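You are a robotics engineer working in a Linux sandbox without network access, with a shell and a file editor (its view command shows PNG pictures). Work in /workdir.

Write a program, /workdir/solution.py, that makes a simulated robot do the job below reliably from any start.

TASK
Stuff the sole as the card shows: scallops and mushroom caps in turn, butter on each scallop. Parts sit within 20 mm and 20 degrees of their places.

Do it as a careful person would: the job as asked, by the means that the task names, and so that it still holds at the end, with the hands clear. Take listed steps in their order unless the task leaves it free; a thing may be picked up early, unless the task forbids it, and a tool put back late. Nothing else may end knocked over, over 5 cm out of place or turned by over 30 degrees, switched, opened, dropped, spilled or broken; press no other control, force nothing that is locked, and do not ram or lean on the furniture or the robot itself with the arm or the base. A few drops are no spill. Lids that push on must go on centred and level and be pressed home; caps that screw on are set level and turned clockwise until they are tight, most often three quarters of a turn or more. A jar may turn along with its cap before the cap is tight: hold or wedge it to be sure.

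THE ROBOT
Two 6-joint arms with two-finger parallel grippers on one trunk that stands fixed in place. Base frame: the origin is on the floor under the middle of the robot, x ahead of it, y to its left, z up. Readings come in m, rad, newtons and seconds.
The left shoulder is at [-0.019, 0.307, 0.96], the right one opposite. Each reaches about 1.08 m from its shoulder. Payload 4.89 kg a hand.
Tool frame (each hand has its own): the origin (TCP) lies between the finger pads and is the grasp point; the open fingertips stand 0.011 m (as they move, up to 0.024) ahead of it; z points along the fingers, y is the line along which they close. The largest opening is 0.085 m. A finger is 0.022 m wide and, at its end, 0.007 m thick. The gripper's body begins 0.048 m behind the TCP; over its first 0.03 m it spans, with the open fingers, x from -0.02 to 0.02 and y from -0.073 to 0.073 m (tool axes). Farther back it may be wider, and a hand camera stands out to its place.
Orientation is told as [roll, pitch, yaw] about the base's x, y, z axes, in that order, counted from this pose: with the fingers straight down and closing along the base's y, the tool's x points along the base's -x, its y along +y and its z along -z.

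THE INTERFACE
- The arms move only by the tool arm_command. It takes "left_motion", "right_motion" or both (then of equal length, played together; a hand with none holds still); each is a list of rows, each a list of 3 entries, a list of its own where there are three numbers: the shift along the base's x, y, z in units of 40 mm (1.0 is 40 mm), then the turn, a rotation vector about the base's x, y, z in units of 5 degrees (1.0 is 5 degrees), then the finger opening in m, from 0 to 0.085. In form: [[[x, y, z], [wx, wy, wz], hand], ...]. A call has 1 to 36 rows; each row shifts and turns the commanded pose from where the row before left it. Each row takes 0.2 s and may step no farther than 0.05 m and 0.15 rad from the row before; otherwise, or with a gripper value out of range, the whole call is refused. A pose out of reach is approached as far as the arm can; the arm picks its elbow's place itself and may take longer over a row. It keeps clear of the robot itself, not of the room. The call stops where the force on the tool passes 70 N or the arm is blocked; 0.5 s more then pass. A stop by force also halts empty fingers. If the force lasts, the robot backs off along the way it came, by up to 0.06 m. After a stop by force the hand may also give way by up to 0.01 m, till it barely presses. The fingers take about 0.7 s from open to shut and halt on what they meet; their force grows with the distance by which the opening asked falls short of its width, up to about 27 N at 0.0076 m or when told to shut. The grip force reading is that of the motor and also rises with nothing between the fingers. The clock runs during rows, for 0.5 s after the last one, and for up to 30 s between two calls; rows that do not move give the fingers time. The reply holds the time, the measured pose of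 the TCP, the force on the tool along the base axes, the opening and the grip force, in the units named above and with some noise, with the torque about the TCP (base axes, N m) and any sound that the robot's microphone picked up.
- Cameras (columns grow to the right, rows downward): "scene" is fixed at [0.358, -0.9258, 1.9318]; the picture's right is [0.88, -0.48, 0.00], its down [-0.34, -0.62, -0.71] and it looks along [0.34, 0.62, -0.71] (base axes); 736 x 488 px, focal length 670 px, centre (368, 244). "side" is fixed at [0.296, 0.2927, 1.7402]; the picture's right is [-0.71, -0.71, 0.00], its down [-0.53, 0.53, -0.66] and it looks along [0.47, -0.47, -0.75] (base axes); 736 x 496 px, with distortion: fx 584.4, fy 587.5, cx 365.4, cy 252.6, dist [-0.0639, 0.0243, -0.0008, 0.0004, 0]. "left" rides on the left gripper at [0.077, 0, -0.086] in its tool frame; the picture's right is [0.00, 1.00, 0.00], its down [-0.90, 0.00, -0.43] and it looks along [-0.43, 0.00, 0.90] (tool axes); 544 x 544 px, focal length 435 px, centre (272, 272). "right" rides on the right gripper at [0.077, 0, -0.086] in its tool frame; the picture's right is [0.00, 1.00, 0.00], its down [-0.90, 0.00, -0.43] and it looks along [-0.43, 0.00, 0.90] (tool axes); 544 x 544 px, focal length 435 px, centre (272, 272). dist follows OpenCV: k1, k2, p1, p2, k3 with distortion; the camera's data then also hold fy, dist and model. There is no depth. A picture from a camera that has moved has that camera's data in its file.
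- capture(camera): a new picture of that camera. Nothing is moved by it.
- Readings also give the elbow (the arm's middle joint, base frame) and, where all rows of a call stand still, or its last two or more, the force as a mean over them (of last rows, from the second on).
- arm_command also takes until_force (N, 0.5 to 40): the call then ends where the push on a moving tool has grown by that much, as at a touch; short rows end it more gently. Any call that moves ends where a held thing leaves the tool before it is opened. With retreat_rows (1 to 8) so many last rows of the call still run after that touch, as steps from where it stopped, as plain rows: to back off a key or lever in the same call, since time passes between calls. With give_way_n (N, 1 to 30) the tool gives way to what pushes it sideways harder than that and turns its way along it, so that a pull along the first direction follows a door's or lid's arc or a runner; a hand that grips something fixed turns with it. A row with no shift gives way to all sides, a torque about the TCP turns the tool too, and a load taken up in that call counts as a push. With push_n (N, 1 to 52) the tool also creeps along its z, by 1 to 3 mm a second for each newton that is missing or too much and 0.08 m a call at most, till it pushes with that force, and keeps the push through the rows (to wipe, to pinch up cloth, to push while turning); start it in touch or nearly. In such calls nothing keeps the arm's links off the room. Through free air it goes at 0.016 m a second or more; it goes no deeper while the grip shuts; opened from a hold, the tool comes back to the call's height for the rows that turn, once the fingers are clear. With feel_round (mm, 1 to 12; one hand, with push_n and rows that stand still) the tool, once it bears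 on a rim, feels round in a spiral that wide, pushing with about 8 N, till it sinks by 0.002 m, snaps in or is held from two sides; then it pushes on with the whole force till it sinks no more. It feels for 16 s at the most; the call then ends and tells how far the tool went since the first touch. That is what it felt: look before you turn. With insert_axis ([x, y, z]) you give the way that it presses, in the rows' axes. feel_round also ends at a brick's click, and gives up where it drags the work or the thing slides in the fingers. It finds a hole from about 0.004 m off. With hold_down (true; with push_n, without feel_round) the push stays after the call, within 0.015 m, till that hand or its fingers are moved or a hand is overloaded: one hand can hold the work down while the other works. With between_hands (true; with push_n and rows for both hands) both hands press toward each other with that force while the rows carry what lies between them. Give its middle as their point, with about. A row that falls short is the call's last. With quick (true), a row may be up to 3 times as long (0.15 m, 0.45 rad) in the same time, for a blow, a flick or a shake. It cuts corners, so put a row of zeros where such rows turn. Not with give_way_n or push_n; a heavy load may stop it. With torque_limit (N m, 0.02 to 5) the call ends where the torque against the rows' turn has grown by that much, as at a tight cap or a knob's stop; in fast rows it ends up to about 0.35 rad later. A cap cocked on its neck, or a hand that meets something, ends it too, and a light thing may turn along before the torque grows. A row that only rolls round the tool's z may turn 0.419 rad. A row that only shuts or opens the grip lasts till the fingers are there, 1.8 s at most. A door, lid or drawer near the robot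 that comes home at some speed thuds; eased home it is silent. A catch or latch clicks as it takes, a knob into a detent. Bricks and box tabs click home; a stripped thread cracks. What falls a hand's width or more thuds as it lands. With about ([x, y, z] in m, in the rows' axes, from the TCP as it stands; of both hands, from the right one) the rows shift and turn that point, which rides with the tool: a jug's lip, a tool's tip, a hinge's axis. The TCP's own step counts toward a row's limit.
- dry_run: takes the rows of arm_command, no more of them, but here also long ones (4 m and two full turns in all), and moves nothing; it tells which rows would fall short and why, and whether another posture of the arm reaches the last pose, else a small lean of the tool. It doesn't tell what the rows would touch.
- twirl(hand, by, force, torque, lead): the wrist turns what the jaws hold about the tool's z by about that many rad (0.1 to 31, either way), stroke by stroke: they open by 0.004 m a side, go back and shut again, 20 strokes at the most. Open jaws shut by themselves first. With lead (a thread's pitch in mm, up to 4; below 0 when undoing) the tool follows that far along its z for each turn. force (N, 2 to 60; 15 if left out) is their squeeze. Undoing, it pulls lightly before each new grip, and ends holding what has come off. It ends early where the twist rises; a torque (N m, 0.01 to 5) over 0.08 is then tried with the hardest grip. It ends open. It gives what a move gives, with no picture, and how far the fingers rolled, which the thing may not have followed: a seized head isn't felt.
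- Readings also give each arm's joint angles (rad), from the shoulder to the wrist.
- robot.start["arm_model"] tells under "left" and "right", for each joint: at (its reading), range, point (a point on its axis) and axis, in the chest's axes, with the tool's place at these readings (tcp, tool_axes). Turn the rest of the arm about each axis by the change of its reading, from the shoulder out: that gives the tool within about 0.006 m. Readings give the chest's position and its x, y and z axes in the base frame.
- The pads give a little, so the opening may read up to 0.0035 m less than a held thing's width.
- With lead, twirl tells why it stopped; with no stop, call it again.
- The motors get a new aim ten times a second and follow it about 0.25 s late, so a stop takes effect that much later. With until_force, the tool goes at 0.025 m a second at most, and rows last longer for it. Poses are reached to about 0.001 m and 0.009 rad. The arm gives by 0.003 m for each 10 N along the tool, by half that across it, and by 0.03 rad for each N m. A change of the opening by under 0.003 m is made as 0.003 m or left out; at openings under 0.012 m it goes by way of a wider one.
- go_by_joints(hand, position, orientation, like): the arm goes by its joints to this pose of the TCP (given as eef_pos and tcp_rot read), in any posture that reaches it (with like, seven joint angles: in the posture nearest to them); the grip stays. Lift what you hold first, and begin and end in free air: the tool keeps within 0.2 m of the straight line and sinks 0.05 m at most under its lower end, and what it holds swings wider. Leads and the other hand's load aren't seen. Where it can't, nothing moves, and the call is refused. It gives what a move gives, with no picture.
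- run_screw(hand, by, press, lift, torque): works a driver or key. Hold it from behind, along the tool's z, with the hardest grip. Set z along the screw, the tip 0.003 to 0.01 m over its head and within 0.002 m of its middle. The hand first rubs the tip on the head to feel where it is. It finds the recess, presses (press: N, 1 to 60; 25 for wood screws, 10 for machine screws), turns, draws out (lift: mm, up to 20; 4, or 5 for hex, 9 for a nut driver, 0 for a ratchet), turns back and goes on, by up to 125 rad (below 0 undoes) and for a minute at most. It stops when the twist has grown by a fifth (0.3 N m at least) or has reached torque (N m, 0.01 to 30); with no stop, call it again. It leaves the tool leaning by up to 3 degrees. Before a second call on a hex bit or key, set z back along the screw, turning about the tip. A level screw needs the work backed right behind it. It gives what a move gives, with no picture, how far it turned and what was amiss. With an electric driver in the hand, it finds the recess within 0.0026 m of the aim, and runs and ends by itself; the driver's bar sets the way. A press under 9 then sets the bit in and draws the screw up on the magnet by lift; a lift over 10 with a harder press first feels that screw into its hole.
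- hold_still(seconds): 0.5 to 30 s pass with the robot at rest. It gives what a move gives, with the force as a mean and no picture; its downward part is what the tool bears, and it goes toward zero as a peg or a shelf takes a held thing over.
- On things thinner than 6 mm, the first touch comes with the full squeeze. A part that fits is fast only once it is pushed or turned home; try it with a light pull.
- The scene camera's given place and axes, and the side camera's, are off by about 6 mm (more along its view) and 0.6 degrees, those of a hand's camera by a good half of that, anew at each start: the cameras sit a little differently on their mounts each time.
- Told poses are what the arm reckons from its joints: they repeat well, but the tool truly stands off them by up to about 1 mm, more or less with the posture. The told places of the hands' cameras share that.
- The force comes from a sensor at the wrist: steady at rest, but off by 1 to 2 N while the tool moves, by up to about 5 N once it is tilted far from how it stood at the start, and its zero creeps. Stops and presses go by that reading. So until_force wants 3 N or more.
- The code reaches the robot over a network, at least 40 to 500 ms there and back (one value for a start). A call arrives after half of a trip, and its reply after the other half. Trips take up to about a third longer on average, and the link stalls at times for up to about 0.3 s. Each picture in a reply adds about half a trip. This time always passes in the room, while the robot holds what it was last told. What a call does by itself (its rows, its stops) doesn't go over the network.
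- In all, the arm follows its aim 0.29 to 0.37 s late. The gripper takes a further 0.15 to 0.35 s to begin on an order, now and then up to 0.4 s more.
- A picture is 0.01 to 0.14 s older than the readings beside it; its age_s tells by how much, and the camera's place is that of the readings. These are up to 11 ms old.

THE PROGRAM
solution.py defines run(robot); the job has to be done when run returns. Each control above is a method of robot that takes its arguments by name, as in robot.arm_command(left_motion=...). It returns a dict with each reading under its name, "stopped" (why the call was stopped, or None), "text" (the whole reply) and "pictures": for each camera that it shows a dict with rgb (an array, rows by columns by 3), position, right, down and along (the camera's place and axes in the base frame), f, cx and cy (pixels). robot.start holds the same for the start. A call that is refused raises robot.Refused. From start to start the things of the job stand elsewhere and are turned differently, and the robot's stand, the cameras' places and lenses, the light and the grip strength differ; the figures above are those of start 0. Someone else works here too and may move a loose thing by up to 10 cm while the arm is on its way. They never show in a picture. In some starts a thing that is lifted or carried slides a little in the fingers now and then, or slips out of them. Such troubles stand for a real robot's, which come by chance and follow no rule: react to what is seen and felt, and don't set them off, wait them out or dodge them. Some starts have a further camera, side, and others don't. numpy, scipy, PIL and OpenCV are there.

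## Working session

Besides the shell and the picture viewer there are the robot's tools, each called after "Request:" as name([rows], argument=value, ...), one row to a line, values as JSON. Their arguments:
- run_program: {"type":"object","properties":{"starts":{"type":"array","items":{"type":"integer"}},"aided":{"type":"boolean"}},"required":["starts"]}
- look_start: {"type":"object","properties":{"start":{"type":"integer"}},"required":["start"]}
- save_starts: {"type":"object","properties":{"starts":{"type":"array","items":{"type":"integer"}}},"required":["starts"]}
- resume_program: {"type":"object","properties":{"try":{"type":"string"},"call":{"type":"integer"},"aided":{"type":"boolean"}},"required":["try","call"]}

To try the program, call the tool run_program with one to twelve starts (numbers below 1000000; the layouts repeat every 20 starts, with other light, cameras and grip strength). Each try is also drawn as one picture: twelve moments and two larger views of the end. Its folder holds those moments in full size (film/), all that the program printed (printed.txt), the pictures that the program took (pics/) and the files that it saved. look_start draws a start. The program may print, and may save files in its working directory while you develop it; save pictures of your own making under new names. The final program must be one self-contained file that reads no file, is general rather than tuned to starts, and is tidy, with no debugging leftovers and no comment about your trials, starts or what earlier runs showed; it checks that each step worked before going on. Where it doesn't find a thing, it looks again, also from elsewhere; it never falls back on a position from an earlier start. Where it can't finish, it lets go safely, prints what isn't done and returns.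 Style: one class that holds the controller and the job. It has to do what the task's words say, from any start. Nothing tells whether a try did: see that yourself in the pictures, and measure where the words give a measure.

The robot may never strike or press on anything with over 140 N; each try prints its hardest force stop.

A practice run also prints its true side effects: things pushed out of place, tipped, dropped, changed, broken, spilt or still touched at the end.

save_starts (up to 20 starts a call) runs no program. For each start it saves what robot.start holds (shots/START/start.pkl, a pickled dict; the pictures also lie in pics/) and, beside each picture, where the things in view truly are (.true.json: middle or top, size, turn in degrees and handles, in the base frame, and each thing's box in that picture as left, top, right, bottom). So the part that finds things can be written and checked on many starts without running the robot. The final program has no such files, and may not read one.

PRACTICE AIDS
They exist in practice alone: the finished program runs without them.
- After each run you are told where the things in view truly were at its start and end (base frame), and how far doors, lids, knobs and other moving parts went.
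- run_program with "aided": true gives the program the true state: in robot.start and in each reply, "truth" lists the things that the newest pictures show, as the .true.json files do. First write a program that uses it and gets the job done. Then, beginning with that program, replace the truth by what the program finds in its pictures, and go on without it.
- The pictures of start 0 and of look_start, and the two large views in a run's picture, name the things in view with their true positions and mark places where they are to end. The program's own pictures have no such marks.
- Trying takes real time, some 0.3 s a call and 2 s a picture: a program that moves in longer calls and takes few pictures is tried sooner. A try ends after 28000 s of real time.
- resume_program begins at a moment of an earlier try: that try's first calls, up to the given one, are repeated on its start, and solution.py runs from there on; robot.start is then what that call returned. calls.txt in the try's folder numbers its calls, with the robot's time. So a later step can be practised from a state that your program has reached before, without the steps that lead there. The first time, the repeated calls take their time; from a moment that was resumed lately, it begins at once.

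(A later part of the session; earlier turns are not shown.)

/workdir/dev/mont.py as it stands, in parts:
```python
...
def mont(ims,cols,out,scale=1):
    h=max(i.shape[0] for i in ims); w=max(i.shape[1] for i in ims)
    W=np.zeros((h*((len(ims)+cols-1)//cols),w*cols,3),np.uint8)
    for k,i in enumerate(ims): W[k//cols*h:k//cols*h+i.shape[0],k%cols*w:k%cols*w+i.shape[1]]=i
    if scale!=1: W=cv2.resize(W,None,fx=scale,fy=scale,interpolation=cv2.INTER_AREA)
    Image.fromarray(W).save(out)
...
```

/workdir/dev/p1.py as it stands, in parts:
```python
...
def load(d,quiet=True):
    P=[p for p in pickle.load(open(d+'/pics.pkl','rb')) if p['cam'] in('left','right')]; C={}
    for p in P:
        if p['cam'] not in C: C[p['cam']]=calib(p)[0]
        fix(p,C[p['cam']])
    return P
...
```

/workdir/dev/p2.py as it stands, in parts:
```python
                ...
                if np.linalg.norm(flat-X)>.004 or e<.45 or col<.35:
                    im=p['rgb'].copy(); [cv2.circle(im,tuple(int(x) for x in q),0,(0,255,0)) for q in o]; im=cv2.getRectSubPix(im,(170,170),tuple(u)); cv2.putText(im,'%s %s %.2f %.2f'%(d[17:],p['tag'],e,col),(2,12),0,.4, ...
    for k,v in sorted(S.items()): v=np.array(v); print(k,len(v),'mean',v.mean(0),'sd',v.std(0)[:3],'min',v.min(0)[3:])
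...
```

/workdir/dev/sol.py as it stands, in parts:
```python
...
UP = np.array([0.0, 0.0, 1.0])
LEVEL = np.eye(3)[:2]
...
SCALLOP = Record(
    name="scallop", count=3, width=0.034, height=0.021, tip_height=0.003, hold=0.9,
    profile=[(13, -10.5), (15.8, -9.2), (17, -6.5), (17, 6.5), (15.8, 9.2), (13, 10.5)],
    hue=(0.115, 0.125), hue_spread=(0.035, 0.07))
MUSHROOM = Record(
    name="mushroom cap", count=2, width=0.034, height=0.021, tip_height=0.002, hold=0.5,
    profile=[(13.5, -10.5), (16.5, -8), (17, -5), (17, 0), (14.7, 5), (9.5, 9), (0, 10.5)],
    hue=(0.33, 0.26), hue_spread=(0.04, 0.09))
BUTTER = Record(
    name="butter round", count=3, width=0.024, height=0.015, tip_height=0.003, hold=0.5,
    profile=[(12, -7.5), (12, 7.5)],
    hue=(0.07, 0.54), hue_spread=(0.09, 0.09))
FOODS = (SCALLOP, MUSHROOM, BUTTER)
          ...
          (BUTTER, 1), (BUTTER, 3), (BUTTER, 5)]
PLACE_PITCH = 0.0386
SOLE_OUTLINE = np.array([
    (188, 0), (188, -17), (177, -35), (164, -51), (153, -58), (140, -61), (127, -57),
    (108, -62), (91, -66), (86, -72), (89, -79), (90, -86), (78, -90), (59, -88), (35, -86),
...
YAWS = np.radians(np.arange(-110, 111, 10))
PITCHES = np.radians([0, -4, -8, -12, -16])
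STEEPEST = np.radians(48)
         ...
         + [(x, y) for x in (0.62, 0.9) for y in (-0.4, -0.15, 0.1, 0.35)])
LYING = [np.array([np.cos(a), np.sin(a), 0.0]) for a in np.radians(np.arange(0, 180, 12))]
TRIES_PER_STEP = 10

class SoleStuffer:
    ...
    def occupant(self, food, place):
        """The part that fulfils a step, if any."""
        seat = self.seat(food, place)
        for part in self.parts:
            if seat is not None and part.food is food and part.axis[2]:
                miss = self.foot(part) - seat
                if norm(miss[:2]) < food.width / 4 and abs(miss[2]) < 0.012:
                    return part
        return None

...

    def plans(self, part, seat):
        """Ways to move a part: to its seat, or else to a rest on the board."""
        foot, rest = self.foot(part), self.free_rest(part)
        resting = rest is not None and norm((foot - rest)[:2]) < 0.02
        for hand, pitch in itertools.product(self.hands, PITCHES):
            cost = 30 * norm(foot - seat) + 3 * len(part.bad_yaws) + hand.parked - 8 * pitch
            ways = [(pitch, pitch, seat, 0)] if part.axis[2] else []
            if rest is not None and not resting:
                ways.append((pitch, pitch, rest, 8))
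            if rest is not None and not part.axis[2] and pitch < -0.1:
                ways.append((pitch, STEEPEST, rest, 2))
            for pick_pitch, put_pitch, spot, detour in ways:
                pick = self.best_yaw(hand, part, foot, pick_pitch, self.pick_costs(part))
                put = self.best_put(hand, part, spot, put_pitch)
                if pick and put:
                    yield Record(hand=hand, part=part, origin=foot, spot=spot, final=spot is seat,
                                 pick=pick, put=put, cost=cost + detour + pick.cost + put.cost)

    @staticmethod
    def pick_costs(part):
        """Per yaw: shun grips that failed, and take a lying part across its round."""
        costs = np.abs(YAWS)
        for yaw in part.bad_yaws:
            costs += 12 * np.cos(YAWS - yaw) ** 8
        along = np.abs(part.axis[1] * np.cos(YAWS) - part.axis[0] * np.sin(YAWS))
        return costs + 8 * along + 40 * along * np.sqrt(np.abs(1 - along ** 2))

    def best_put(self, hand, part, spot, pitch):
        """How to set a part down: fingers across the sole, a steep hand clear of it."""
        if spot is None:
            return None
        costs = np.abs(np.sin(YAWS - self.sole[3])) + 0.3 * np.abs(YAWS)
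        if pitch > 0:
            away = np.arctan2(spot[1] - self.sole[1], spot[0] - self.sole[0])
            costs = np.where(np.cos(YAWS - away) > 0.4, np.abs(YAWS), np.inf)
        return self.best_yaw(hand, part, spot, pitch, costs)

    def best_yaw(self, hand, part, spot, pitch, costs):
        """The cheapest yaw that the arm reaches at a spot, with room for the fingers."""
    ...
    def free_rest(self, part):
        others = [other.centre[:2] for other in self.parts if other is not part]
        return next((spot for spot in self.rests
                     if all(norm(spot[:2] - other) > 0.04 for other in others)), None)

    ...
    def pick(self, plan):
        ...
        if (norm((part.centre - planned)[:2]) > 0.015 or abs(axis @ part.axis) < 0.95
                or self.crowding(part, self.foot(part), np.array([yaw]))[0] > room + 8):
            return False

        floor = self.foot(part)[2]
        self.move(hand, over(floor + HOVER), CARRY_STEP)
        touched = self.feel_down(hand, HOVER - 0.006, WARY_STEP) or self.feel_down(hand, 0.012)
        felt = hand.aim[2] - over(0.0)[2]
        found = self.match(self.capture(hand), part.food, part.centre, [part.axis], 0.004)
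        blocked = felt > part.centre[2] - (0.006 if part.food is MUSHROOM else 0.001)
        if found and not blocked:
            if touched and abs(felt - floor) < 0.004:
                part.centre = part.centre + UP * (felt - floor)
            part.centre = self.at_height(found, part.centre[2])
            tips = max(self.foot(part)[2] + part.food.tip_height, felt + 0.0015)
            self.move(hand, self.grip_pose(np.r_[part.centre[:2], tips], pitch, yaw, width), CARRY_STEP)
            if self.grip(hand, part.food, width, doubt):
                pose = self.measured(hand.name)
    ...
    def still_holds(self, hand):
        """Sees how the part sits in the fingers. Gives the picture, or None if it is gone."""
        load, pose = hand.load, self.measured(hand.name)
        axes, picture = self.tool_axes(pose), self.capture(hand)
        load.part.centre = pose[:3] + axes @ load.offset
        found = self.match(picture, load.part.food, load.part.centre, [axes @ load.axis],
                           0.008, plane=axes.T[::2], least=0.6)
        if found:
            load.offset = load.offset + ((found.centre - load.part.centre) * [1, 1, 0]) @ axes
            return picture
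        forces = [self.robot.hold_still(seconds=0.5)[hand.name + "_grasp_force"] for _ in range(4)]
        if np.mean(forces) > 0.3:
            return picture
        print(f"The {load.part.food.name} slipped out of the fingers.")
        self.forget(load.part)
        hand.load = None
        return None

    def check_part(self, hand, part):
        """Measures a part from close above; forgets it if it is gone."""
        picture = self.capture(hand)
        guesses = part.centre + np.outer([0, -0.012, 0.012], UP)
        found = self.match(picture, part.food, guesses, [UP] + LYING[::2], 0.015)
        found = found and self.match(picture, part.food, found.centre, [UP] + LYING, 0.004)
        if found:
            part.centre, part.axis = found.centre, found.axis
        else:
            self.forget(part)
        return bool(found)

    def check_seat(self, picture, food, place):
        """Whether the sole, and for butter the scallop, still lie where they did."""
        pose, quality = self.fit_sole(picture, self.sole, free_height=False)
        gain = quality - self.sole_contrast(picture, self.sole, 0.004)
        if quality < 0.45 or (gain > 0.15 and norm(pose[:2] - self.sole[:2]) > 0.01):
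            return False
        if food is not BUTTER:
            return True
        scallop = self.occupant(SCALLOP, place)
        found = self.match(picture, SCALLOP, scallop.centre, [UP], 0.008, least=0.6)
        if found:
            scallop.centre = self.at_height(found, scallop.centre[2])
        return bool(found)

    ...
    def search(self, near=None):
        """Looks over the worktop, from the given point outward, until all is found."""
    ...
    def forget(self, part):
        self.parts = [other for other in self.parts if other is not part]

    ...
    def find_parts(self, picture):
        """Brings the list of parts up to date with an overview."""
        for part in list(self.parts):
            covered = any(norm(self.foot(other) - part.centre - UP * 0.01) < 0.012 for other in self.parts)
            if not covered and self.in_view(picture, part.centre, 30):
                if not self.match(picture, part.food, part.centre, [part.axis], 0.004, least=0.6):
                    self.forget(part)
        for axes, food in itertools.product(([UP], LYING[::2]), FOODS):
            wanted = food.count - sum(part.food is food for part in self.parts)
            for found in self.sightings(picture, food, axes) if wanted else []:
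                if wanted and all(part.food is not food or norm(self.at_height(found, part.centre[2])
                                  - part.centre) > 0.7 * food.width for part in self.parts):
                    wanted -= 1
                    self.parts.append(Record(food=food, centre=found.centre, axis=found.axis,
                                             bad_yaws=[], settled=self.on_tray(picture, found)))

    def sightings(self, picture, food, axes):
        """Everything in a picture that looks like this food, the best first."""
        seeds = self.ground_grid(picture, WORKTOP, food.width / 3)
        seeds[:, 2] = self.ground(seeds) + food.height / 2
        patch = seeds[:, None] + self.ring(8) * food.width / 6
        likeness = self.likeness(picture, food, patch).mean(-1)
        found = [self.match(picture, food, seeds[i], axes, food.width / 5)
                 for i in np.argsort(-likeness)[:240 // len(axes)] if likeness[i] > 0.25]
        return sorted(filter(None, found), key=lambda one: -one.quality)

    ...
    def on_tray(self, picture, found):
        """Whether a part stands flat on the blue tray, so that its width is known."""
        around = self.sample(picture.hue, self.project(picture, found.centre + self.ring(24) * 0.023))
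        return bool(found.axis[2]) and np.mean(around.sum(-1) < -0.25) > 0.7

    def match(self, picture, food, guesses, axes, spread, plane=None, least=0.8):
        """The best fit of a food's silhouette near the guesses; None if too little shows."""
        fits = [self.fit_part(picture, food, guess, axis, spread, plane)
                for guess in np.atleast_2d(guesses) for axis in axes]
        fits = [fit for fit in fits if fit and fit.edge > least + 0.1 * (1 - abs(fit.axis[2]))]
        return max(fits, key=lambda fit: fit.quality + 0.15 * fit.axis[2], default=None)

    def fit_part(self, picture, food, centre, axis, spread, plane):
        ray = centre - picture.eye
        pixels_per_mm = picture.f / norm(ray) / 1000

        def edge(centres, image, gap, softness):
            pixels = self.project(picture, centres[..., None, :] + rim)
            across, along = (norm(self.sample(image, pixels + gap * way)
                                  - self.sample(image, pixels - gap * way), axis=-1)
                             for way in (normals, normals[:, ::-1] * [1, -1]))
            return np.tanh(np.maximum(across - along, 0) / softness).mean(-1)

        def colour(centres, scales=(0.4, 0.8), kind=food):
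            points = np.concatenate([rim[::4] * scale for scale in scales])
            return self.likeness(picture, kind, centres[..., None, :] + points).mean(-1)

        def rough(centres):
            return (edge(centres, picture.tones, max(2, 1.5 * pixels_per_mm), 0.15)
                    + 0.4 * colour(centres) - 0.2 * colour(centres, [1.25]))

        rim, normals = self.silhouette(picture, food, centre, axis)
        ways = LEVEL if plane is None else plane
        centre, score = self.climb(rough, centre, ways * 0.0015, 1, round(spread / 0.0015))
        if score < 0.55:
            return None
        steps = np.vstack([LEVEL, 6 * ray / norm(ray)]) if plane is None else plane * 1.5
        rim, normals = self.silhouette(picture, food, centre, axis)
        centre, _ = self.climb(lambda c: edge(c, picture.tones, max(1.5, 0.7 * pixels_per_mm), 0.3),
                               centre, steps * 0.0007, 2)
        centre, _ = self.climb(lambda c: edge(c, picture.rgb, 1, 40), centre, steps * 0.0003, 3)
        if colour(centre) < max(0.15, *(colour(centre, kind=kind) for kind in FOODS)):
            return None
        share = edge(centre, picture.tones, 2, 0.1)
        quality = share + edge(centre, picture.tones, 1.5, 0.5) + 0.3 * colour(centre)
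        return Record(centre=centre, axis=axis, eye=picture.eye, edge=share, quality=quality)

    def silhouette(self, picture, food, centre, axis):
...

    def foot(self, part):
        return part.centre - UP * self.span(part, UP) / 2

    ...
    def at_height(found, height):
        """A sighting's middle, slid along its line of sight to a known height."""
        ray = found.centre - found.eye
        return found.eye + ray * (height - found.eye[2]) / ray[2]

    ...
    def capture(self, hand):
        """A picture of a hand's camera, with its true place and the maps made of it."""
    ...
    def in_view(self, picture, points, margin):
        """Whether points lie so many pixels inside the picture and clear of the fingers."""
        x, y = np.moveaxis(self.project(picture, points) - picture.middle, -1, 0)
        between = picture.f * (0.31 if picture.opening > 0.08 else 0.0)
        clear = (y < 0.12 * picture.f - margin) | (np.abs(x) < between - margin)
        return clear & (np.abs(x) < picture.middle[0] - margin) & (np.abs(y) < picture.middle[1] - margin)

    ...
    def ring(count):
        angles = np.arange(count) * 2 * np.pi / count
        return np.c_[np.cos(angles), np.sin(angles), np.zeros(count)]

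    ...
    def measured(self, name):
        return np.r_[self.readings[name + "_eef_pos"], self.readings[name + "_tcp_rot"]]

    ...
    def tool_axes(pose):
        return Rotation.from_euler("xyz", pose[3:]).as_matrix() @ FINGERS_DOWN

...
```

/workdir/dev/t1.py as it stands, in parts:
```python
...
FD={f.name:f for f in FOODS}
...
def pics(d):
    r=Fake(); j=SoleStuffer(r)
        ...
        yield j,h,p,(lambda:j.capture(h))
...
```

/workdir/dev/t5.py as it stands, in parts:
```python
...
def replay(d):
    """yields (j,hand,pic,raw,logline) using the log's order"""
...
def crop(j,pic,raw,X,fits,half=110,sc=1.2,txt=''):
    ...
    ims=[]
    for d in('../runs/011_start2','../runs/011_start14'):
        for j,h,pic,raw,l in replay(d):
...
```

View /tmp/m.png

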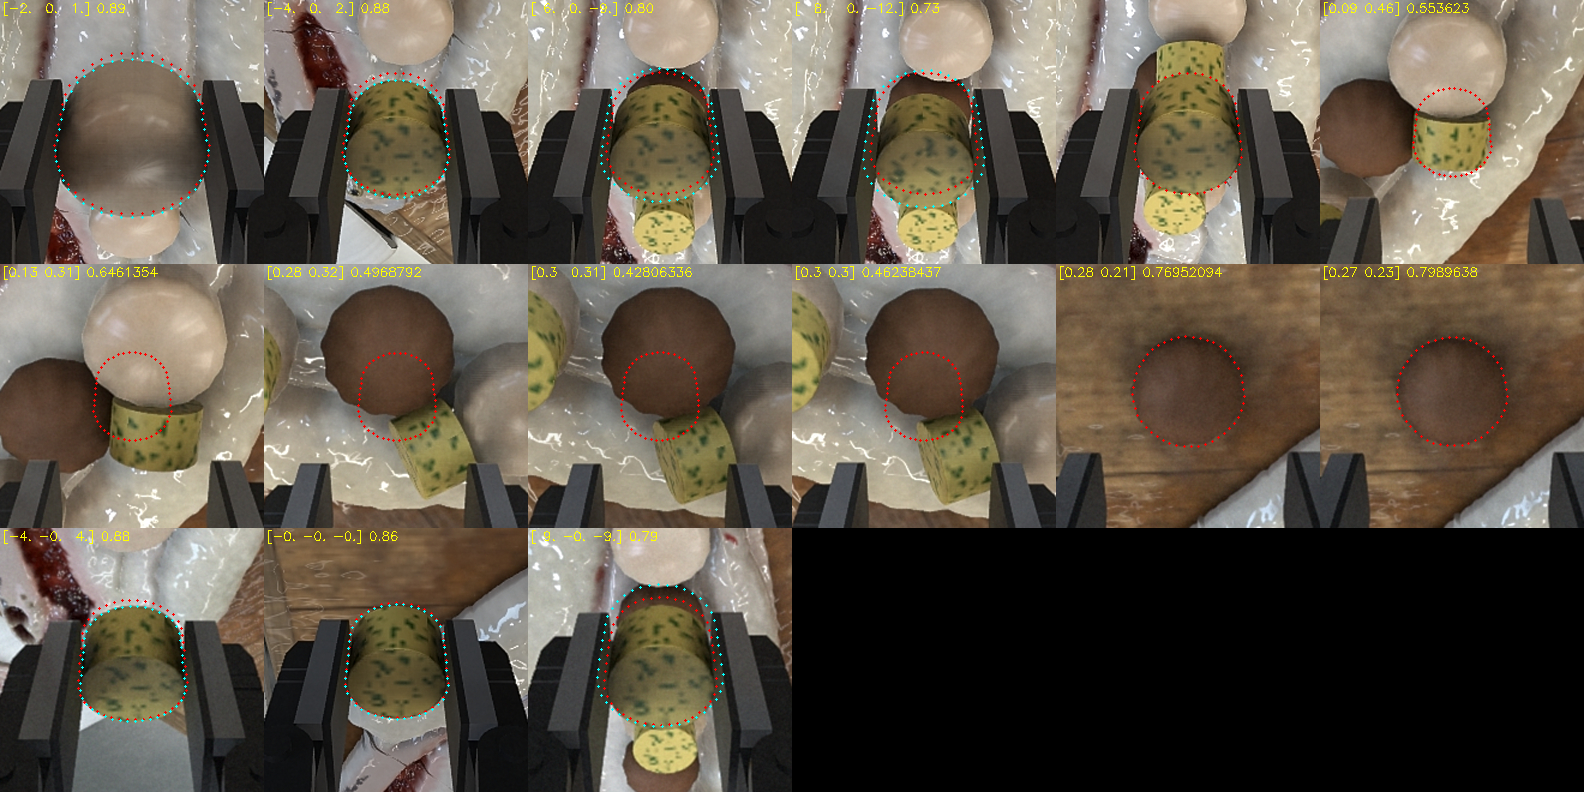

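```bash
cd /workdir/dev && cat > ed.py <<'EOF'
s=open('/workdir/dev/sol.py').read()
def rep(a,b,n=1):
    global s
    assert s.count(a)==n,(s.count(a),a)
    s=s.replace(a,b)
def between(a,b,new):
    global s
    i=s.index(a); k=s.index(b,i)
    s=s[:i]+new+s[k:]
def done():
    compile(s,'sol.py','exec'); open('/workdir/dev/sol.py','w').write(s)
EOF
python3 - <<'EOF'
from ed import *
rep("profile=[(13, -10.5), (15.8, -9.2), (17, -6.5), (17, 6.5), (15.8, 9.2), (13, 10.5)]","profile=[(13.5, -10.5), (16.2, -9.3), (17, -7), (17, 7), (16.2, 9.3), (13.5, 10.5)]")
rep('''LYING = [np.array([np.cos(a), np.sin(a), 0.0]) for a in np.radians(np.arange(0, 180, 12))]
''','''FALLEN = [Rotation.from_euler("yz", [tilt, turn], degrees=True).apply(UP)
          for tilt, turns in ((90, range(0, 180, 20)), (62, range(0, 360, 30)), (32, range(0, 360, 45)))
          for turn in turns]
''')
between("    def plans(","    def best_put(",'''    def plans(self, part, seat):
        """Ways to move a part: to its seat, or else to a rest on the board.

        A fallen part goes to a rest first, if need be with the hand tipped to stand it up.
        """
        foot, rest = self.foot(part), self.free_rest(part)
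        for hand, pitch in itertools.product(self.hands, PITCHES):
            pick = self.best_pick(hand, part, pitch)
            ways = [(seat, pitch), (rest, pitch)] if self.upright(part) else [(rest, pitch), (rest, STEEPEST)]
            for spot, put_pitch in ways:
                put = pick and self.best_put(hand, part, spot, put_pitch)
                if not put:
                    continue
                ahead = part.axis @ [np.cos(pick.yaw), np.sin(pick.yaw), 0]
                stands = abs(part.axis[2] * np.cos(put_pitch - pitch) - ahead * np.sin(put_pitch - pitch)) > 0.76
                if spot is rest and norm((foot - rest)[:2]) < 0.02 and (self.upright(part) or not stands):
                    continue
                cost = (pick.cost + put.cost + 30 * norm(foot - seat) + 3 * len(part.bad_yaws) + hand.parked
                        - 8 * pitch + 8 * (spot is rest) + 2 * (put_pitch > 0) + 8 * (not stands))
                yield Record(hand=hand, part=part, origin=foot, spot=spot, final=spot is seat,
                             pick=pick, put=put, cost=cost)

    def best_pick(self, hand, part, pitch):
        """How to take a part: not by a grip that failed, and across its round if it fell."""
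        along = np.abs(part.axis[1] * np.cos(YAWS) - part.axis[0] * np.sin(YAWS))
        costs = np.abs(YAWS) + 8 * along + 40 * along * np.sqrt(np.abs(1 - along ** 2))
        for yaw in part.bad_yaws:
            costs += 12 * np.cos(YAWS - yaw) ** 8
        return self.best_yaw(hand, part, self.foot(part), pitch, costs)

''')
rep("part.food is food and part.axis[2]:","part.food is food and self.upright(part):")
rep("norm(miss[:2]) < food.width / 4 and","norm(miss[:2]) < PLACE_TOLERANCE and")
rep("PLACE_PITCH = 0.0386\n","PLACE_PITCH = 0.0386\nPLACE_TOLERANCE = 0.0095\n")
rep('''        found = self.match(picture, load.part.food, load.part.centre, [axes @ load.axis],
                           0.008, plane=axes.T[::2], least=0.6)
        if found:
            load.offset = load.offset + ((found.centre - load.part.centre) * [1, 1, 0]) @ axes
            return picture
''','''        near, found = (self.match(picture, load.part.food, load.part.centre, [axes @ load.axis],
                                  spread, least=0.55, rail=axes[:, 0]) for spread in (0, 0.012))
        if found and not (near and near.quality > found.quality - 0.1):
            load.offset = (found.centre - pose[:3]) @ axes
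        if near or found:
            return picture
''')
between("    def check_part(","    def check_seat(",'''    def check_part(self, hand, part):
        """Measures a part from close above; forgets it if it is gone."""
        picture = self.capture(hand)
        guesses = part.centre + np.outer([0, -0.012, 0.012], UP)
        found = self.match(picture, part.food, guesses, [UP] + FALLEN, 0.015, least=0.6)
        for lean in (0.2, 0.1) if found else ():
            nearby = Rotation.align_vectors([found.axis], [UP])[0].apply(
                self.ring(6) * np.sin(lean) + UP * np.cos(lean))
            axes = [UP] if self.upright(found) else [UP, found.axis, *nearby]
            found = self.match(picture, part.food, found.centre, axes, 0.003, least=0.6) or found
        self.forget(part)
        if found and found.edge > 0.7 and not self.is_known(part.food, found):
            part.centre, part.axis = found.centre, found.axis
            self.parts.append(part)

''')
between("        for axes, food in itertools.product(([UP], LYING[::2]), FOODS):","    def sightings(",'''        for axes, food in itertools.product(([UP], FALLEN), FOODS):
            wanted = food.count - sum(part.food is food for part in self.parts)
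            for found in self.sightings(picture, food, axes) if wanted else []:
                if wanted and not self.is_known(food, found):
                    wanted -= 1
                    self.parts.append(Record(food=food, centre=found.centre, axis=found.axis,
                                             bad_yaws=[], settled=self.on_tray(picture, found)))

    def is_known(self, food, found):
        """Whether a sighting shows a part that is listed already."""
        return any(norm(self.at_height(found, part.centre[2]) - part.centre) < 0.6 * food.width
                   for part in self.parts if part.food is food)

''')
rep("[:240 // len(axes)]","[:20 + 200 // len(axes)]")
rep("return bool(found.axis[2]) and","return self.upright(found) and")
between("    def match(","        ray = centre - picture.eye",'''    def match(self, picture, food, guesses, axes, spread, least=0.8, rail=None):
        """The best fit of a food's silhouette near the guesses; None if too little shows."""
        fits = [self.fit_part(picture, food, guess, axis, spread, rail)
                for guess in np.atleast_2d(guesses) for axis in axes]
        fits = [fit for fit in fits if fit and fit.edge > least + 0.1 * (not self.upright(fit))]
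        return max(fits, key=lambda fit: fit.quality, default=None)

    def fit_part(self, picture, food, centre, axis, spread, rail):
        """Shifts a silhouette onto the picture's edges, along a rail only if one is given."""
''')
rep("ways = LEVEL if plane is None else plane","ways = LEVEL if rail is None else rail[None]")
rep("if plane is None else plane * 1.5","if rail is None else ways")
rep('''        quality = share + edge(centre, picture.tones, 1.5, 0.5) + 0.3 * colour(centre)
''','''        stable = np.interp(abs(axis[2]), [0, 0.15, 0.99, 1], [0.07, 0, 0, 0.2])
        quality = share + edge(centre, picture.tones, 1.5, 0.5) + 0.3 * colour(centre) + stable
''')
rep('''    def foot(self, part):''','''    @staticmethod
    def upright(part):
        return part.axis[2] > 0.95

    def foot(self, part):''')
rep("[part.axis], 0.004)\n        blocked","[part.axis], 0.004, least=0.6)\n        blocked")
done()
EOF
grep -n "LYING\|axis\[2\]" sol.py
cat > t4.py <<'EOF'
from t5 import *
from multiprocessing import Pool
def one(d):
    out=[]; rng=np.random.default_rng(1); M=[]; H=[]
    for j,h,p,cap in pics(d):
        tag=p['tag'].rstrip('01234567'); pic=cap()
        if tag in('hover','placed','tipped','carry'):
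            t=p['T'][int(p['tag'][-1])]; f=FD[t['name']]; X=t['X']
        if tag=='carry':
            pose=j.measured(h.name); ax=j.tool_axes(pose); o=(X-pose[:3])@ax
            for e in(0,-.006,.006):
                h.load=Record(part=Record(food=f),axis=UP@ax,offset=o*[1,0,1]+[e,0,0])
                try: j.still_holds(h); H.append((e*1000,(h.load.offset-o)[0]*1000))
                except AttributeError: out.append((p['tag'],'unseen',e))
            h.load=None
        if tag in('hover','placed','tipped'):
            if not j.in_view(pic,X,10): continue
            q=Record(food=f,centre=X+rng.uniform(-1,1,3)*[.008,.008,.015],axis=UP); j.parts=[q]
            j.check_part(h,q); ok=bool(j.parts)
            if not ok or not j.upright(q) or norm(q.centre-X)>.005 or t['tilt']>10: out.append((p['tag'],f.name[0],round(X[2],3),t['tilt'],ok,round(np.degrees(np.arccos(q.axis[2]))),((q.centre-X)*1000).round()))
            elif tag=='placed':
                a=j.match(pic,f,X,[UP],.003,least=.5); b=j.match(pic,f,X,FALLEN,.003,least=.5); M.append(a.quality-b.quality)
    return d,out,M,H
HH=[]
with Pool(2) as P:
    for d,out,M,H in P.map(one,sorted(glob.glob('../runs/00[789]_*'))):
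        print(d[8:],np.sort(M)[:3]); HH+=H
        for o in out: print('   ',*o)
HH=np.array(HH)
for e in(0,-6,6): v=HH[HH[:,0]==e,1]; print(e,np.percentile(v,[0,5,25,50,75,95,100]))
EOF
time OMP_NUM_THREADS=1 python3 t4.py
```

```text
202:                stands = abs(part.axis[2] * np.cos(put_pitch - pitch) - ahead * np.sin(put_pitch - pitch)) > 0.76
532:        stable = np.interp(abs(axis[2]), [0, 0.15, 0.99, 1], [0.07, 0, 0, 0.2])
562:        return part.axis[2] > 0.95
007_start1 [0.19 0.23 0.25]
    carry4 unseen 0
    carry4 unseen -0.006
007_start14 [0.2 0.2 0.2]
007_start15 [0.17 0.18 0.23]
    carry2 unseen 0
    carry2 unseen -0.006
    carry2 unseen 0.006
007_start6 [0.19 0.19 0.33]
008_start107 [0.22 0.23 0.23]
008_start128 [0.19 0.21 0.22]
008_start149 [0.14 0.18 0.23]
    carry6 unseen 0
    carry6 unseen -0.006
    carry6 unseen 0.006
    carry6 unseen 0
    carry6 unseen -0.006
    carry6 unseen 0.006
    carry6 unseen 0
    carry6 unseen -0.006
    carry6 unseen 0.006
    carry6 unseen 0
    carry6 unseen -0.006
    carry6 unseen 0.006
    carry7 unseen 0
    carry7 unseen -0.006
    carry7 unseen 0.006
    carry7 unseen 0
    carry7 unseen -0.006
    carry7 unseen 0.006
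    carry7 unseen 0
    carry7 unseen -0.006
    carry7 unseen 0.006
    carry7 unseen 0
    carry7 unseen -0.006
    carry7 unseen 0.006
008_start170 [0.18 0.21 0.31]
008_start22 [0.2  0.22 0.31]
008_start43 [0.2  0.21 0.28]
008_start64 [0.14 0.21 0.23]
008_start85 [0.17 0.2  0.2 ]
    carry2 unseen -0.006
    carry4 unseen -0.006
009_start33 []
    tipped0 s 0.891 90 True 88 [-1.  1.  1.]
009_start36 []
    tipped0 s 0.891 90 True 88 [-1.  0.  1.]
0 [0. 0. 0. 0. 0. 0. 0.]
-6 [-1.13 -0.65  0.1   0.74  1.28  2.11  2.73]
6 [-1.15 -0.66  0.12  0.77  1.32  2.73  6.  ]
real	1m42.483s
user	3m17.950s
sys	0m1.049s
```

```bash
cd /workdir/dev && python3 - <<'EOF'
from ed import *
between("        fits = [self.fit_part(","        ray = centre - picture.eye",'''        fits = [self.fit_part(picture, food, guess, axis, spread, least + 0.1 * (axis[2] < 0.95), rail)
                for guess in np.atleast_2d(guesses) for axis in axes]
        return max(filter(None, fits), key=lambda fit: fit.quality, default=None)

    def fit_part(self, picture, food, centre, axis, spread, least, rail):
        """Shifts a silhouette onto the picture's edges, along a rail only if one is given."""
''')
rep("if score < 0.55:","if score < least - 0.25:")
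rep('''        if colour(centre) < max(0.15, *(colour(centre, kind=kind) for kind in FOODS)):
            return None
        share = edge(centre, picture.tones, 2, 0.1)
''','''        share = edge(centre, picture.tones, 2, 0.1)
        if share < least or colour(centre) < max(0.15, *(colour(centre, kind=kind) for kind in FOODS)):
            return None
''')
done()
EOF
cat > t2.py <<'EOF'
from t5 import *
ims=[]
for d in('../runs/011_start2','../runs/011_start14'):
    for j,h,pic,raw,l in replay(d):
        if 'check_part' in l and ('False' in l or '~' in l or l.startswith('391') or l.startswith('388')):
            f={'s':SCALLOP,'m':MUSHROOM,'b':BUTTER}[l.split()[3][0]]
            X=np.array(eval(re.search(r'\[.*?\]',l).group()))/1000
            q=Record(food=f,centre=X,axis=UP); j.parts=[q]; j.check_part(h,q)
            r=j.match(pic,f,q.centre,[q.axis],0,least=.3)
            ims.append(crop(j,pic,raw,X,[(f,q.centre,q.axis)]*len(j.parts),txt='%s %s %.2f'%((q.centre*1000).round(),q.axis,r.edge if r else 0)))
mont(ims,6,'/tmp/m.png')
EOF
python3 t2.py; cat sol.py wrap.py > ../solution.py
```

```text
(no output)
```

View /tmp/m.png

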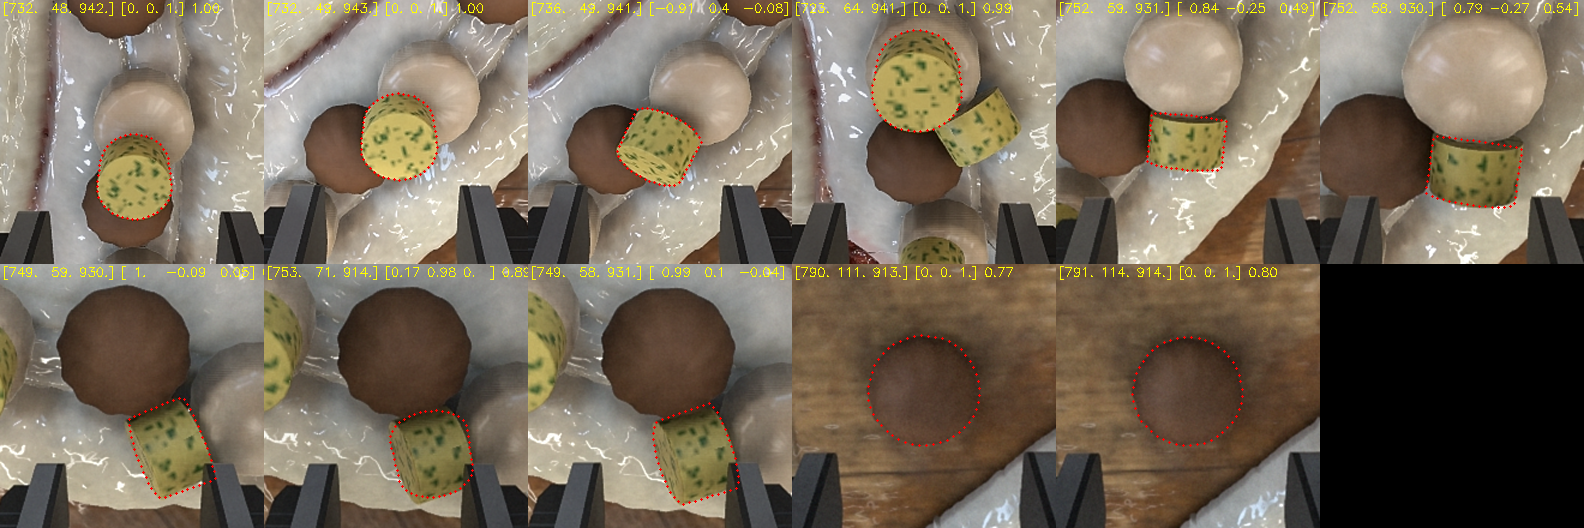

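Request:
run_program(starts=[2,6,149,205,219,201])

```text
start 2: the program ran to its end; ended at 414 s after 195 calls; force stops 0; side effects: none; picture: runs/012_start2/film.png
truly, at the start (base frame, m): scallop middle [0.609, -0.37, 0.884], turned -89.0 degrees; mushroom cap middle [0.61, -0.432, 0.884], turned -89.0 degrees; scallop middle [0.657, -0.369, 0.884], turned -89.0 degrees; mushroom cap middle [0.658, -0.431, 0.884], turned -89.0 degrees; scallop middle [0.705, -0.369, 0.884], turned -89.0 degrees; butter round middle [0.706, -0.431, 0.881], turned -89.0 degrees; butter round middle [0.753, -0.368, 0.881], turned -89.0 degrees; butter round middle [0.754, -0.43, 0.881], turned -89.0 degrees; stuffing tray middle [0.682, -0.4, 0.874], turned -89.0 degrees; oven dish middle [0.77, -0.6, 0.895], turned 0.0 degrees
truly, at the end (base frame, m): scallop middle [0.659, 0.107, 0.922], turned -129.0 degrees; mushroom cap middle [0.689, 0.08, 0.923], turned -128.0 degrees; scallop middle [0.718, 0.054, 0.924], turned -129.0 degrees; mushroom cap middle [0.749, 0.029, 0.924], turned -129.0 degrees; scallop middle [0.781, 0.007, 0.924], turned -129.0 degrees; butter round middle [0.716, 0.055, 0.942], turned -118.0 degrees; butter round middle [0.778, 0.006, 0.942], turned -128.0 degrees; butter round middle [0.66, 0.107, 0.94], turned -129.0 degrees; stuffing tray middle [0.682, -0.4, 0.874], turned -89.0 degrees; oven dish middle [0.77, -0.6, 0.895], turned 0.0 degrees; steel fish tray middle [0.795, 0.6, 0.881], turned 0.0 degrees
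truly, parts that move: wrapping drawer slides from 0 (shut) to 380 (open) mm: 0 at the start, 0 to 0 on the way, 0 at the end
No grip on the butter round; trying anew.
Lost sight of a butter round; looking for it.
The sole is stuffed as the card shows.

start 6: the program ran to its end; ended at 357 s after 182 calls; force stops 0; side effects: none; picture: runs/012_start6/film.png
truly, at the start (base frame, m): scallop middle [0.569, -0.314, 0.884], turned -93.0 degrees; mushroom cap middle [0.566, -0.375, 0.884], turned -93.0 degrees; scallop middle [0.617, -0.316, 0.884], turned -93.0 degrees; mushroom cap middle [0.614, -0.378, 0.884], turned -93.0 degrees; scallop middle [0.665, -0.319, 0.884], turned -93.0 degrees; butter round middle [0.661, -0.381, 0.881], turned -93.0 degrees; butter round middle [0.713, -0.322, 0.881], turned -93.0 degrees; butter round middle [0.709, -0.384, 0.881], turned -93.0 degrees; oven dish middle [0.72, -0.55, 0.895], turned 0.0 degrees; stuffing tray middle [0.639, -0.349, 0.874], turned -93.0 degrees; boned sole middle [0.688, 0.078, 0.91]
truly, at the end (base frame, m): scallop middle [0.609, 0.158, 0.922], turned -136.0 degrees; mushroom cap middle [0.64, 0.132, 0.923], turned -135.0 degrees; scallop middle [0.672, 0.107, 0.924], turned -136.0 degrees; mushroom cap middle [0.7, 0.08, 0.924], turned -134.0 degrees; scallop middle [0.729, 0.051, 0.924], turned -133.0 degrees; butter round middle [0.674, 0.107, 0.942], turned -136.0 degrees; butter round middle [0.731, 0.054, 0.942], turned -137.0 degrees; butter round middle [0.612, 0.159, 0.94], turned -138.0 degrees; stuffing tray middle [0.639, -0.349, 0.874], turned -93.0 degrees; oven dish middle [0.72, -0.55, 0.895], turned 0.0 degrees; wooden chopping board middle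 [0.714, 0.209, 0.886], turned -87.0 degrees; steel fish tray middle [0.745, 0.65, 0.881], turned 0.0 degrees
truly, parts that move: cloth drawer slides from 0 (shut) to 380 (open) mm: 0 at the start, 0 to 0 on the way, 0 at the end; wrapping drawer slides from 0 (shut) to 380 (open) mm: 0 at the start, 0 to 0 on the way, 0 at the end
The sole is stuffed as the card shows.

start 149: the program ran to its end; ended at 377 s after 188 calls; force stops 0; side effects: none; picture: runs/012_start149/film.png
truly, at the start (base frame, m): scallop middle [0.608, -0.362, 0.884], turned -90.0 degrees; mushroom cap middle [0.609, -0.424, 0.884], turned -90.0 degrees; scallop middle [0.656, -0.361, 0.884], turned -90.0 degrees; mushroom cap middle [0.657, -0.423, 0.884], turned -90.0 degrees; scallop middle [0.704, -0.361, 0.884], turned -90.0 degrees; butter round middle [0.705, -0.423, 0.881], turned -90.0 degrees; butter round middle [0.752, -0.361, 0.881], turned -90.0 degrees; butter round middle [0.753, -0.423, 0.881], turned -90.0 degrees; stuffing tray middle [0.68, -0.392, 0.874], turned -90.0 degrees; oven dish middle [0.77, -0.6, 0.895], turned 0.0 degrees; boned sole middle [0.738, 0.028, 0.91]; wooden chopping board middle [0.764, 0.159, 0.886], turned -87.0 degrees
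truly, at the end (base frame, m): scallop middle [0.662, 0.103, 0.922], turned -130.0 degrees; mushroom cap middle [0.691, 0.08, 0.923], turned -130.0 degrees; scallop middle [0.721, 0.056, 0.924], turned -129.0 degrees; mushroom cap middle [0.749, 0.029, 0.924], turned -130.0 degrees; scallop middle [0.779, 0.004, 0.924], turned -130.0 degrees; butter round middle [0.721, 0.058, 0.942], turned -130.0 degrees; butter round middle [0.781, 0.004, 0.942], turned -130.0 degrees; butter round middle [0.664, 0.104, 0.94], turned -130.0 degrees; stuffing tray middle [0.68, -0.392, 0.874], turned -90.0 degrees; oven dish middle [0.77, -0.6, 0.895], turned 0.0 degrees; steel fish tray middle [0.795, 0.6, 0.881], turned 0.0 degrees
truly, parts that move: wrapping drawer slides from 0 (shut) to 380 (open) mm: 0 at the start, 0 to 0 on the way, 0 at the end
The sole is stuffed as the card shows.

start 205: the program ran to its end; ended at 801 s after 380 calls; force stops 0; side effects: none; picture: runs/012_start205/film.png
truly, at the start (base frame, m): scallop middle [0.761, -0.259, 0.884], turned -92.0 degrees; mushroom cap middle [0.758, -0.321, 0.884], turned -92.0 degrees; scallop middle [0.809, -0.26, 0.884], turned -92.0 degrees; mushroom cap middle [0.806, -0.322, 0.884], turned -92.0 degrees; scallop middle [0.857, -0.262, 0.884], turned -92.0 degrees; butter round middle [0.854, -0.324, 0.881], turned -92.0 degrees; butter round middle [0.904, -0.264, 0.881], turned -92.0 degrees; butter round middle [0.902, -0.326, 0.881], turned -92.0 degrees; boned sole middle [0.888, 0.129, 0.91]
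truly, at the end (base frame, m): scallop middle [0.812, 0.203, 0.922], turned -174.0 degrees; mushroom cap middle [0.841, 0.178, 0.923], turned -174.0 degrees; scallop middle [0.87, 0.152, 0.924], turned -171.0 degrees; mushroom cap middle [0.898, 0.129, 0.924], turned -174.0 degrees; scallop middle [0.926, 0.11, 0.924], turned -175.0 degrees; butter round middle [0.872, 0.15, 0.942], turned -175.0 degrees; butter round middle [0.929, 0.104, 0.942], turned -169.0 degrees; butter round middle [0.813, 0.203, 0.94], turned -175.0 degrees
truly, parts that move: cloth drawer slides from 0 (shut) to 380 (open) mm: 0 at the start, 0 to 0 on the way, 0 at the end; wrapping drawer slides from 0 (shut) to 380 (open) mm: 0 at the start, 0 to 0 on the way, 0 at the end
The sole is stuffed as the card shows.

start 219: the program ran to its end; ended at 691 s after 354 calls; force stops 0; side effects: none; picture: runs/012_start219/film.png
truly, at the start (base frame, m): scallop middle [0.761, -0.314, 0.884], turned -87.0 degrees; mushroom cap middle [0.764, -0.376, 0.884], turned -87.0 degrees; scallop middle [0.809, -0.312, 0.884], turned -87.0 degrees; mushroom cap middle [0.812, -0.374, 0.884], turned -87.0 degrees; scallop middle [0.856, -0.309, 0.884], turned -87.0 degrees; butter round middle [0.86, -0.371, 0.881], turned -87.0 degrees; butter round middle [0.904, -0.307, 0.881], turned -87.0 degrees; butter round middle [0.908, -0.369, 0.881], turned -87.0 degrees; stuffing tray middle [0.834, -0.342, 0.874], turned -87.0 degrees; boned sole middle [0.888, 0.078, 0.91]
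truly, at the end (base frame, m): scallop middle [0.809, 0.158, 0.922], turned -165.0 degrees; mushroom cap middle [0.838, 0.132, 0.923], turned -168.0 degrees; scallop middle [0.87, 0.111, 0.924], turned -167.0 degrees; mushroom cap middle [0.898, 0.081, 0.924], turned -170.0 degrees; scallop middle [0.927, 0.053, 0.924], turned -165.0 degrees; butter round middle [0.81, 0.159, 0.94], turned -45.0 degrees; butter round middle [0.928, 0.053, 0.942], turned -155.0 degrees; butter round middle [0.868, 0.109, 0.942], turned -169.0 degrees; stuffing tray middle [0.834, -0.342, 0.874], turned -87.0 degrees
truly, parts that move: cloth drawer slides from 0 (shut) to 380 (open) mm: 0 at the start, 0 to 0 on the way, 0 at the end; wrapping drawer slides from 0 (shut) to 380 (open) mm: 0 at the start, 0 to 0 on the way, 0 at the end
The sole is stuffed as the card shows.

start 201: the program ran to its end; ended at 697 s after 385 calls; force stops 0; side effects: none; picture: runs/012_start201/film.png
truly, at the start (base frame, m): scallop middle [0.671, -0.157, 0.884], turned -95.0 degrees; mushroom cap middle [0.666, -0.219, 0.884], turned -95.0 degrees; scallop middle [0.719, -0.161, 0.884], turned -95.0 degrees; mushroom cap middle [0.714, -0.223, 0.884], turned -95.0 degrees; scallop middle [0.767, -0.165, 0.884], turned -95.0 degrees; butter round middle [0.762, -0.227, 0.881], turned -95.0 degrees; butter round middle [0.815, -0.169, 0.881], turned -95.0 degrees; butter round middle [0.81, -0.231, 0.881], turned -95.0 degrees; boned sole middle [0.789, 0.228, 0.91]; stuffing tray middle [0.741, -0.194, 0.874], turned -95.0 degrees; white kitchen towel middle [0.817, 0.02, 0.874], its own corners [[0.67, -0.042, 0.876], [0.67, 0.083, 0.873], [0.68, 0.085,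 0.88], [0.677, -0.036, 0.877]], 18% lying open; wooden chopping board middle [0.815, 0.359, 0.886], turned -87.0 degrees
truly, at the end (base frame, m): scallop middle [0.77, 0.256, 0.924], turned -134.0 degrees; mushroom cap middle [0.799, 0.23, 0.924], turned -134.0 degrees; scallop middle [0.828, 0.207, 0.924], turned -135.0 degrees; mushroom cap middle [0.738, 0.28, 0.923], turned -121.0 degrees; scallop middle [0.711, 0.307, 0.922], turned -124.0 degrees; butter round middle [0.773, 0.257, 0.942], turned -116.0 degrees; butter round middle [0.828, 0.206, 0.942], turned -115.0 degrees; butter round middle [0.713, 0.306, 0.94], turned -176.0 degrees; wooden chopping board middle [0.815, 0.359, 0.886], turned -87.0 degrees; oven dish middle [0.82, -0.4, 0.895], turned 0.0 degrees; boned sole middle [0.788, 0.227, 0.91]; stuffing tray middle [0.741, -0.194, 0.874], turned -95.0 degrees
truly, parts that move: cloth drawer slides from 0 (shut) to 380 (open) mm: 0 at the start, 0 to 0 on the way, 0 at the end; wrapping drawer slides from 0 (shut) to 380 (open) mm: 0 at the start, 0 to 0 on the way, 0 at the end
The sole is stuffed as the card shows.
```

```bash
cd /workdir && ls runs/012_start2; cat > dev/brief.sh <<'EOF'
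for d in "$@"; do echo "$d grips: $(grep ' grip ' $d/log.txt | awk '{printf "%s%s/%.1f/%s ", substr($4,1,1),($8=="True"?"":"FAIL"),($5-$9)*1000,$11}') held: $(grep still_holds $d/log.txt | awk '{printf "%s%s ", $6,$9}' | tr -d '[')"; grep -E "follow|check_seat.*False|pick.*False|Traceback" $d/log.txt | sed 's/\.0\([],]\)/\1/g' | cut -c1-170; done
EOF
bash dev/brief.sh runs/012_*
```

```text
calls.txt
film
film.png
log.txt
pics
printed.txt
solution.py
runs/012_start149 grips: s/0.7/1.1 m/0.9/1.3 s/0.9/1.7 m/0.9/1.4 s/0.9/1.0 b/0.9/1.4 b/0.7/0.3 b/0.7/1.1  held: -0.1,0.5 0.8,0.2 0.3,1.4 0.6,1.2 0.4,1.4 1.9,1.3 2.0,0.7 0.9,0.8 
runs/012_start2 grips: s/0.7/0.8 m/0.9/1.5 s/0.7/1.0 m/0.9/0.6 s/0.9/2.1 b/0.9/1.2 b/0.7/0.6 b/0.7/0.4  held: -0.6,0.5 0.1,0.8 -1.1,0.2 -1.5,1.0 -1.5,1.8 -2.1,1.2 -2.0,1.2 -3.2,0.6 
312 pick plan(right b[706.5, -428, 888.5] -> [719.3, 55.8, 935.1] pick 0/0 put [  0. -40.] cost 14.8) => False  (0.9s)
runs/012_start201 grips: s/1.1/1.9 m/0.7/0.7 s/0.9/2.2 m/0.7/0.6 s/0.9/2.0 b/0.9/0.6 b/0.9/1.0 b/0.9/1.2 b/0.7/0.6  held: 0.1,1.9 0.3,0.2 2.6,1.9 0.0,0.8 -1.2,2.1 -0.0,0.7 -0.2,1.6 -0.5,1.5 2.1,1.1 
runs/012_start205 grips: s/0.7/1.4 s/0.9/2.3 m/0.9/1.3 m/1.1/0.9 s/0.7/1.5 s/0.9/1.8 m/0.9/1.2 m/1.1/1.4 s/0.7/1.3 s/0.9/1.3 b/0.9/1.2 b/0.7/1.1 b/0.7/0.9 b/0.9/1.2 b/0.7/0.3 b/0.7/1.6  held: 0.9,1.0 -3.0,1.9 1.2,1.3 -1.6,1.3 1.8,1.1 0.8,1.9 2.0,1.1 1.9,0.7 2.0,0.8 1.6,2.1 1.2,1.2 0.0,0.6 0.6,0.8 1.0,0.9 0.3,0.8 0.6,0.7 
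runs/012_start219 grips: s/0.7/1.3 s/0.7/0.9 m/0.7/0.7 m/0.7/0.8 s/0.9/1.7 s/1.1/1.4 m/0.9/1.2 m/0.7/0.6 s/0.7/0.8 s/1.1/0.9 b/0.9/0.7 b/0.7/0.6 b/0.7/0.9 b/0.9/1.0 b/0.9/1.3  held: -0.6,0.8 -1.8,1.3 -0.5,0.2 -2.1,0.5 0.3,1.2 0.3,1.2 0.8,1.4 -0.3,0.0 0.8,0.8 -0.5,1.4 2.7,1.4 -2.0,0.4 3.1,1.2 -1.6,1.4 -0.4,1.3 
runs/012_start6 grips: s/0.7/1.9 m/0.9/1.2 s/0.7/1.4 m/0.7/0.8 s/0.9/2.1 b/0.7/1.0 b/0.9/1.5 b/0.7/1.2  held: 0.3,1.7 0.2,1.5 0.1,0.8 -0.6,0.0 -0.5,2.4 0.2,0.9 0.4,1.8 2.5,0.4 
```

```bash
cd /workdir && grep -E "^(29|30|31|32|33)[0-9] " runs/012_start2/log.txt | sed 's/ right / r /; s/ left / l /; s/\.0\([],]\)/\1/g' | cut -c1-250; cd dev; cat > t2.py <<'EOF'
from t5 import *
ims=[];on=0
for j,h,pic,raw,l in replay('../runs/012_start2'):
    if 'check_part right b[706.5' in l: on=1
    if on and len(ims)<4: ims.append(raw)
mont(ims,4,'/tmp/m.png',.6)
EOF
python3 t2.py
```

```text
290 feel_down r 0.0140 => False [777.8, 7.7, 958.7] (0.0s)
294 check_part r b[777.5, 5.7, 940.3] => None b[779.1, 6, 941.2] (0.6s)
299 check_part r b[706.5, -428, 888.5] => None b[706.7, -430.3, 882.3] (0.6s)
306 feel_down r 0.0490 0.0025 => False [706.7, -430.3, 904] (0.0s)
309 feel_down r 0.0120 => True [706.7, -430.3, 898] (0.0s)
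312 check_part r b[706.7, -430.3, 882.3] => None b[706.7, -430.3, 882.3] (0.3s)
312 pick plan(right b[706.5, -428, 888.5] -> [719.3, 55.8, 935.1] pick 0/0 put [  0. -40.] cost 14.8) => False  (0.9s)
315 look [706.7, -430.3] => pic  (0.1s)
315 find_parts pic => None b[754.1, -428, 886.9] s[779.4, 6.4, 924.4] m[748.9, 29.6, 926.1] s[719.3, 55.8, 924.6] m[688.8, 81.8, 925.4] s[659.3, 107.3, 922.7] b[779.1, 6, 941.2] b[714.2, -358.4, 888.6] (0.1s)
318 check_part r b[714.2, -358.4, 888.6] => None b[714.5, -357.6, 882.9] (0.6s)
325 feel_down r 0.0490 0.0025 => False [714.5, -357.6, 904.5] (0.0s)
328 feel_down r 0.0120 => True [714.5, -357.6, 898.2] (0.0s)
334 grip r butte 0.0240 0.0000 => True 0.0233 0.0236 0.6 (0.0s)
334 pick plan(right b[714.2, -358.4, 888.6] -> [719.3, 55.8, 935.1] pick 0/0 put [  0. -40.] cost 12.7) => True  (0.7s)
```

View /tmp/m.png

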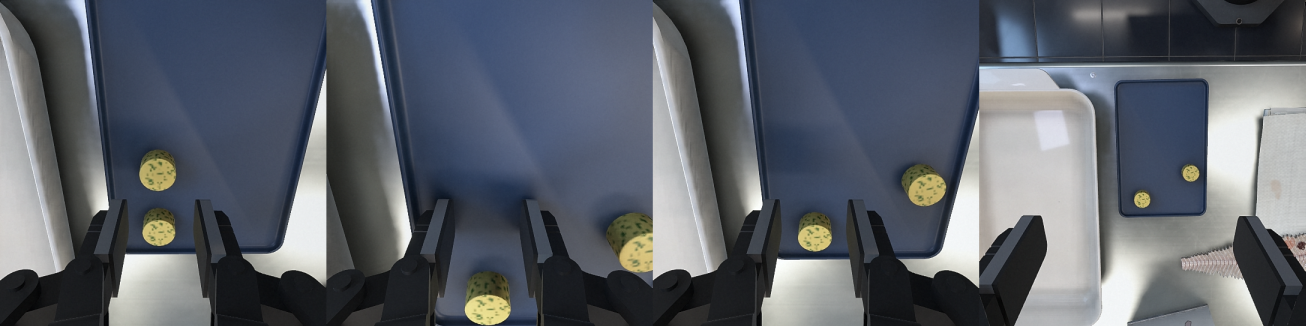

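```bash
cd /workdir && python3 - <<'EOF'
import re,numpy as np
for d,m in {2:(738,29),6:(688,78),149:(738,28),205:(888,129),219:(888,78),201:(789,228)}.items():
    for l in open(f'runs/012_start{d}/log.txt'):
        if 'find_sole' in l and 'True' in l:
            v=np.array(eval(re.search(r'\[.*\]',l).group())); print((v-[m[0]-19,m[1]+30,912,-701.6]).round(),end=' ')
    print(d)
EOF
sed -n 88,260p dev/sol.py | awk 'length>100' | wc -l; awk 'length>100 {print FNR": "length}' dev/sol.py | tr '\n' ' '
```

```text
[ 2.  0.  1. -6.] [ 2.  0. -0. -1.] [ 2.  0. -0. -1.] 2
[  4.   1.   1. -15.] [ 3.  1.  1. -4.] [ 3.  1.  1. -4.] 6
[ 1. -1. -1. -6.] [ 2. -2. -1. -7.] [ 2. -2. -1. -7.] 149
[ 1. -2.  2.  2.] [ 2. -2.  0.  0.] [ 2. -2.  0.  0.] 205
[ 1. -2.  2. -2.] [ 1. -1.  0. -5.] [ 1. -1.  0. -5.] 219
[-2.  0.  2.  1.] [ -2.  -0.  -1. -11.] [ -2.  -0.  -1. -11.] 201
4
83: 104 196: 110 202: 113 203: 106 205: 108 284: 101 291: 104 295: 102 368: 103 453: 107 489: 102 494: 103 529: 103 538: 105 577: 125 578: 110 588: 132 617: 102 625: 106 654: 104 701: 106 716: 108 721: 103 738: 105 766: 103 850: 112 
```

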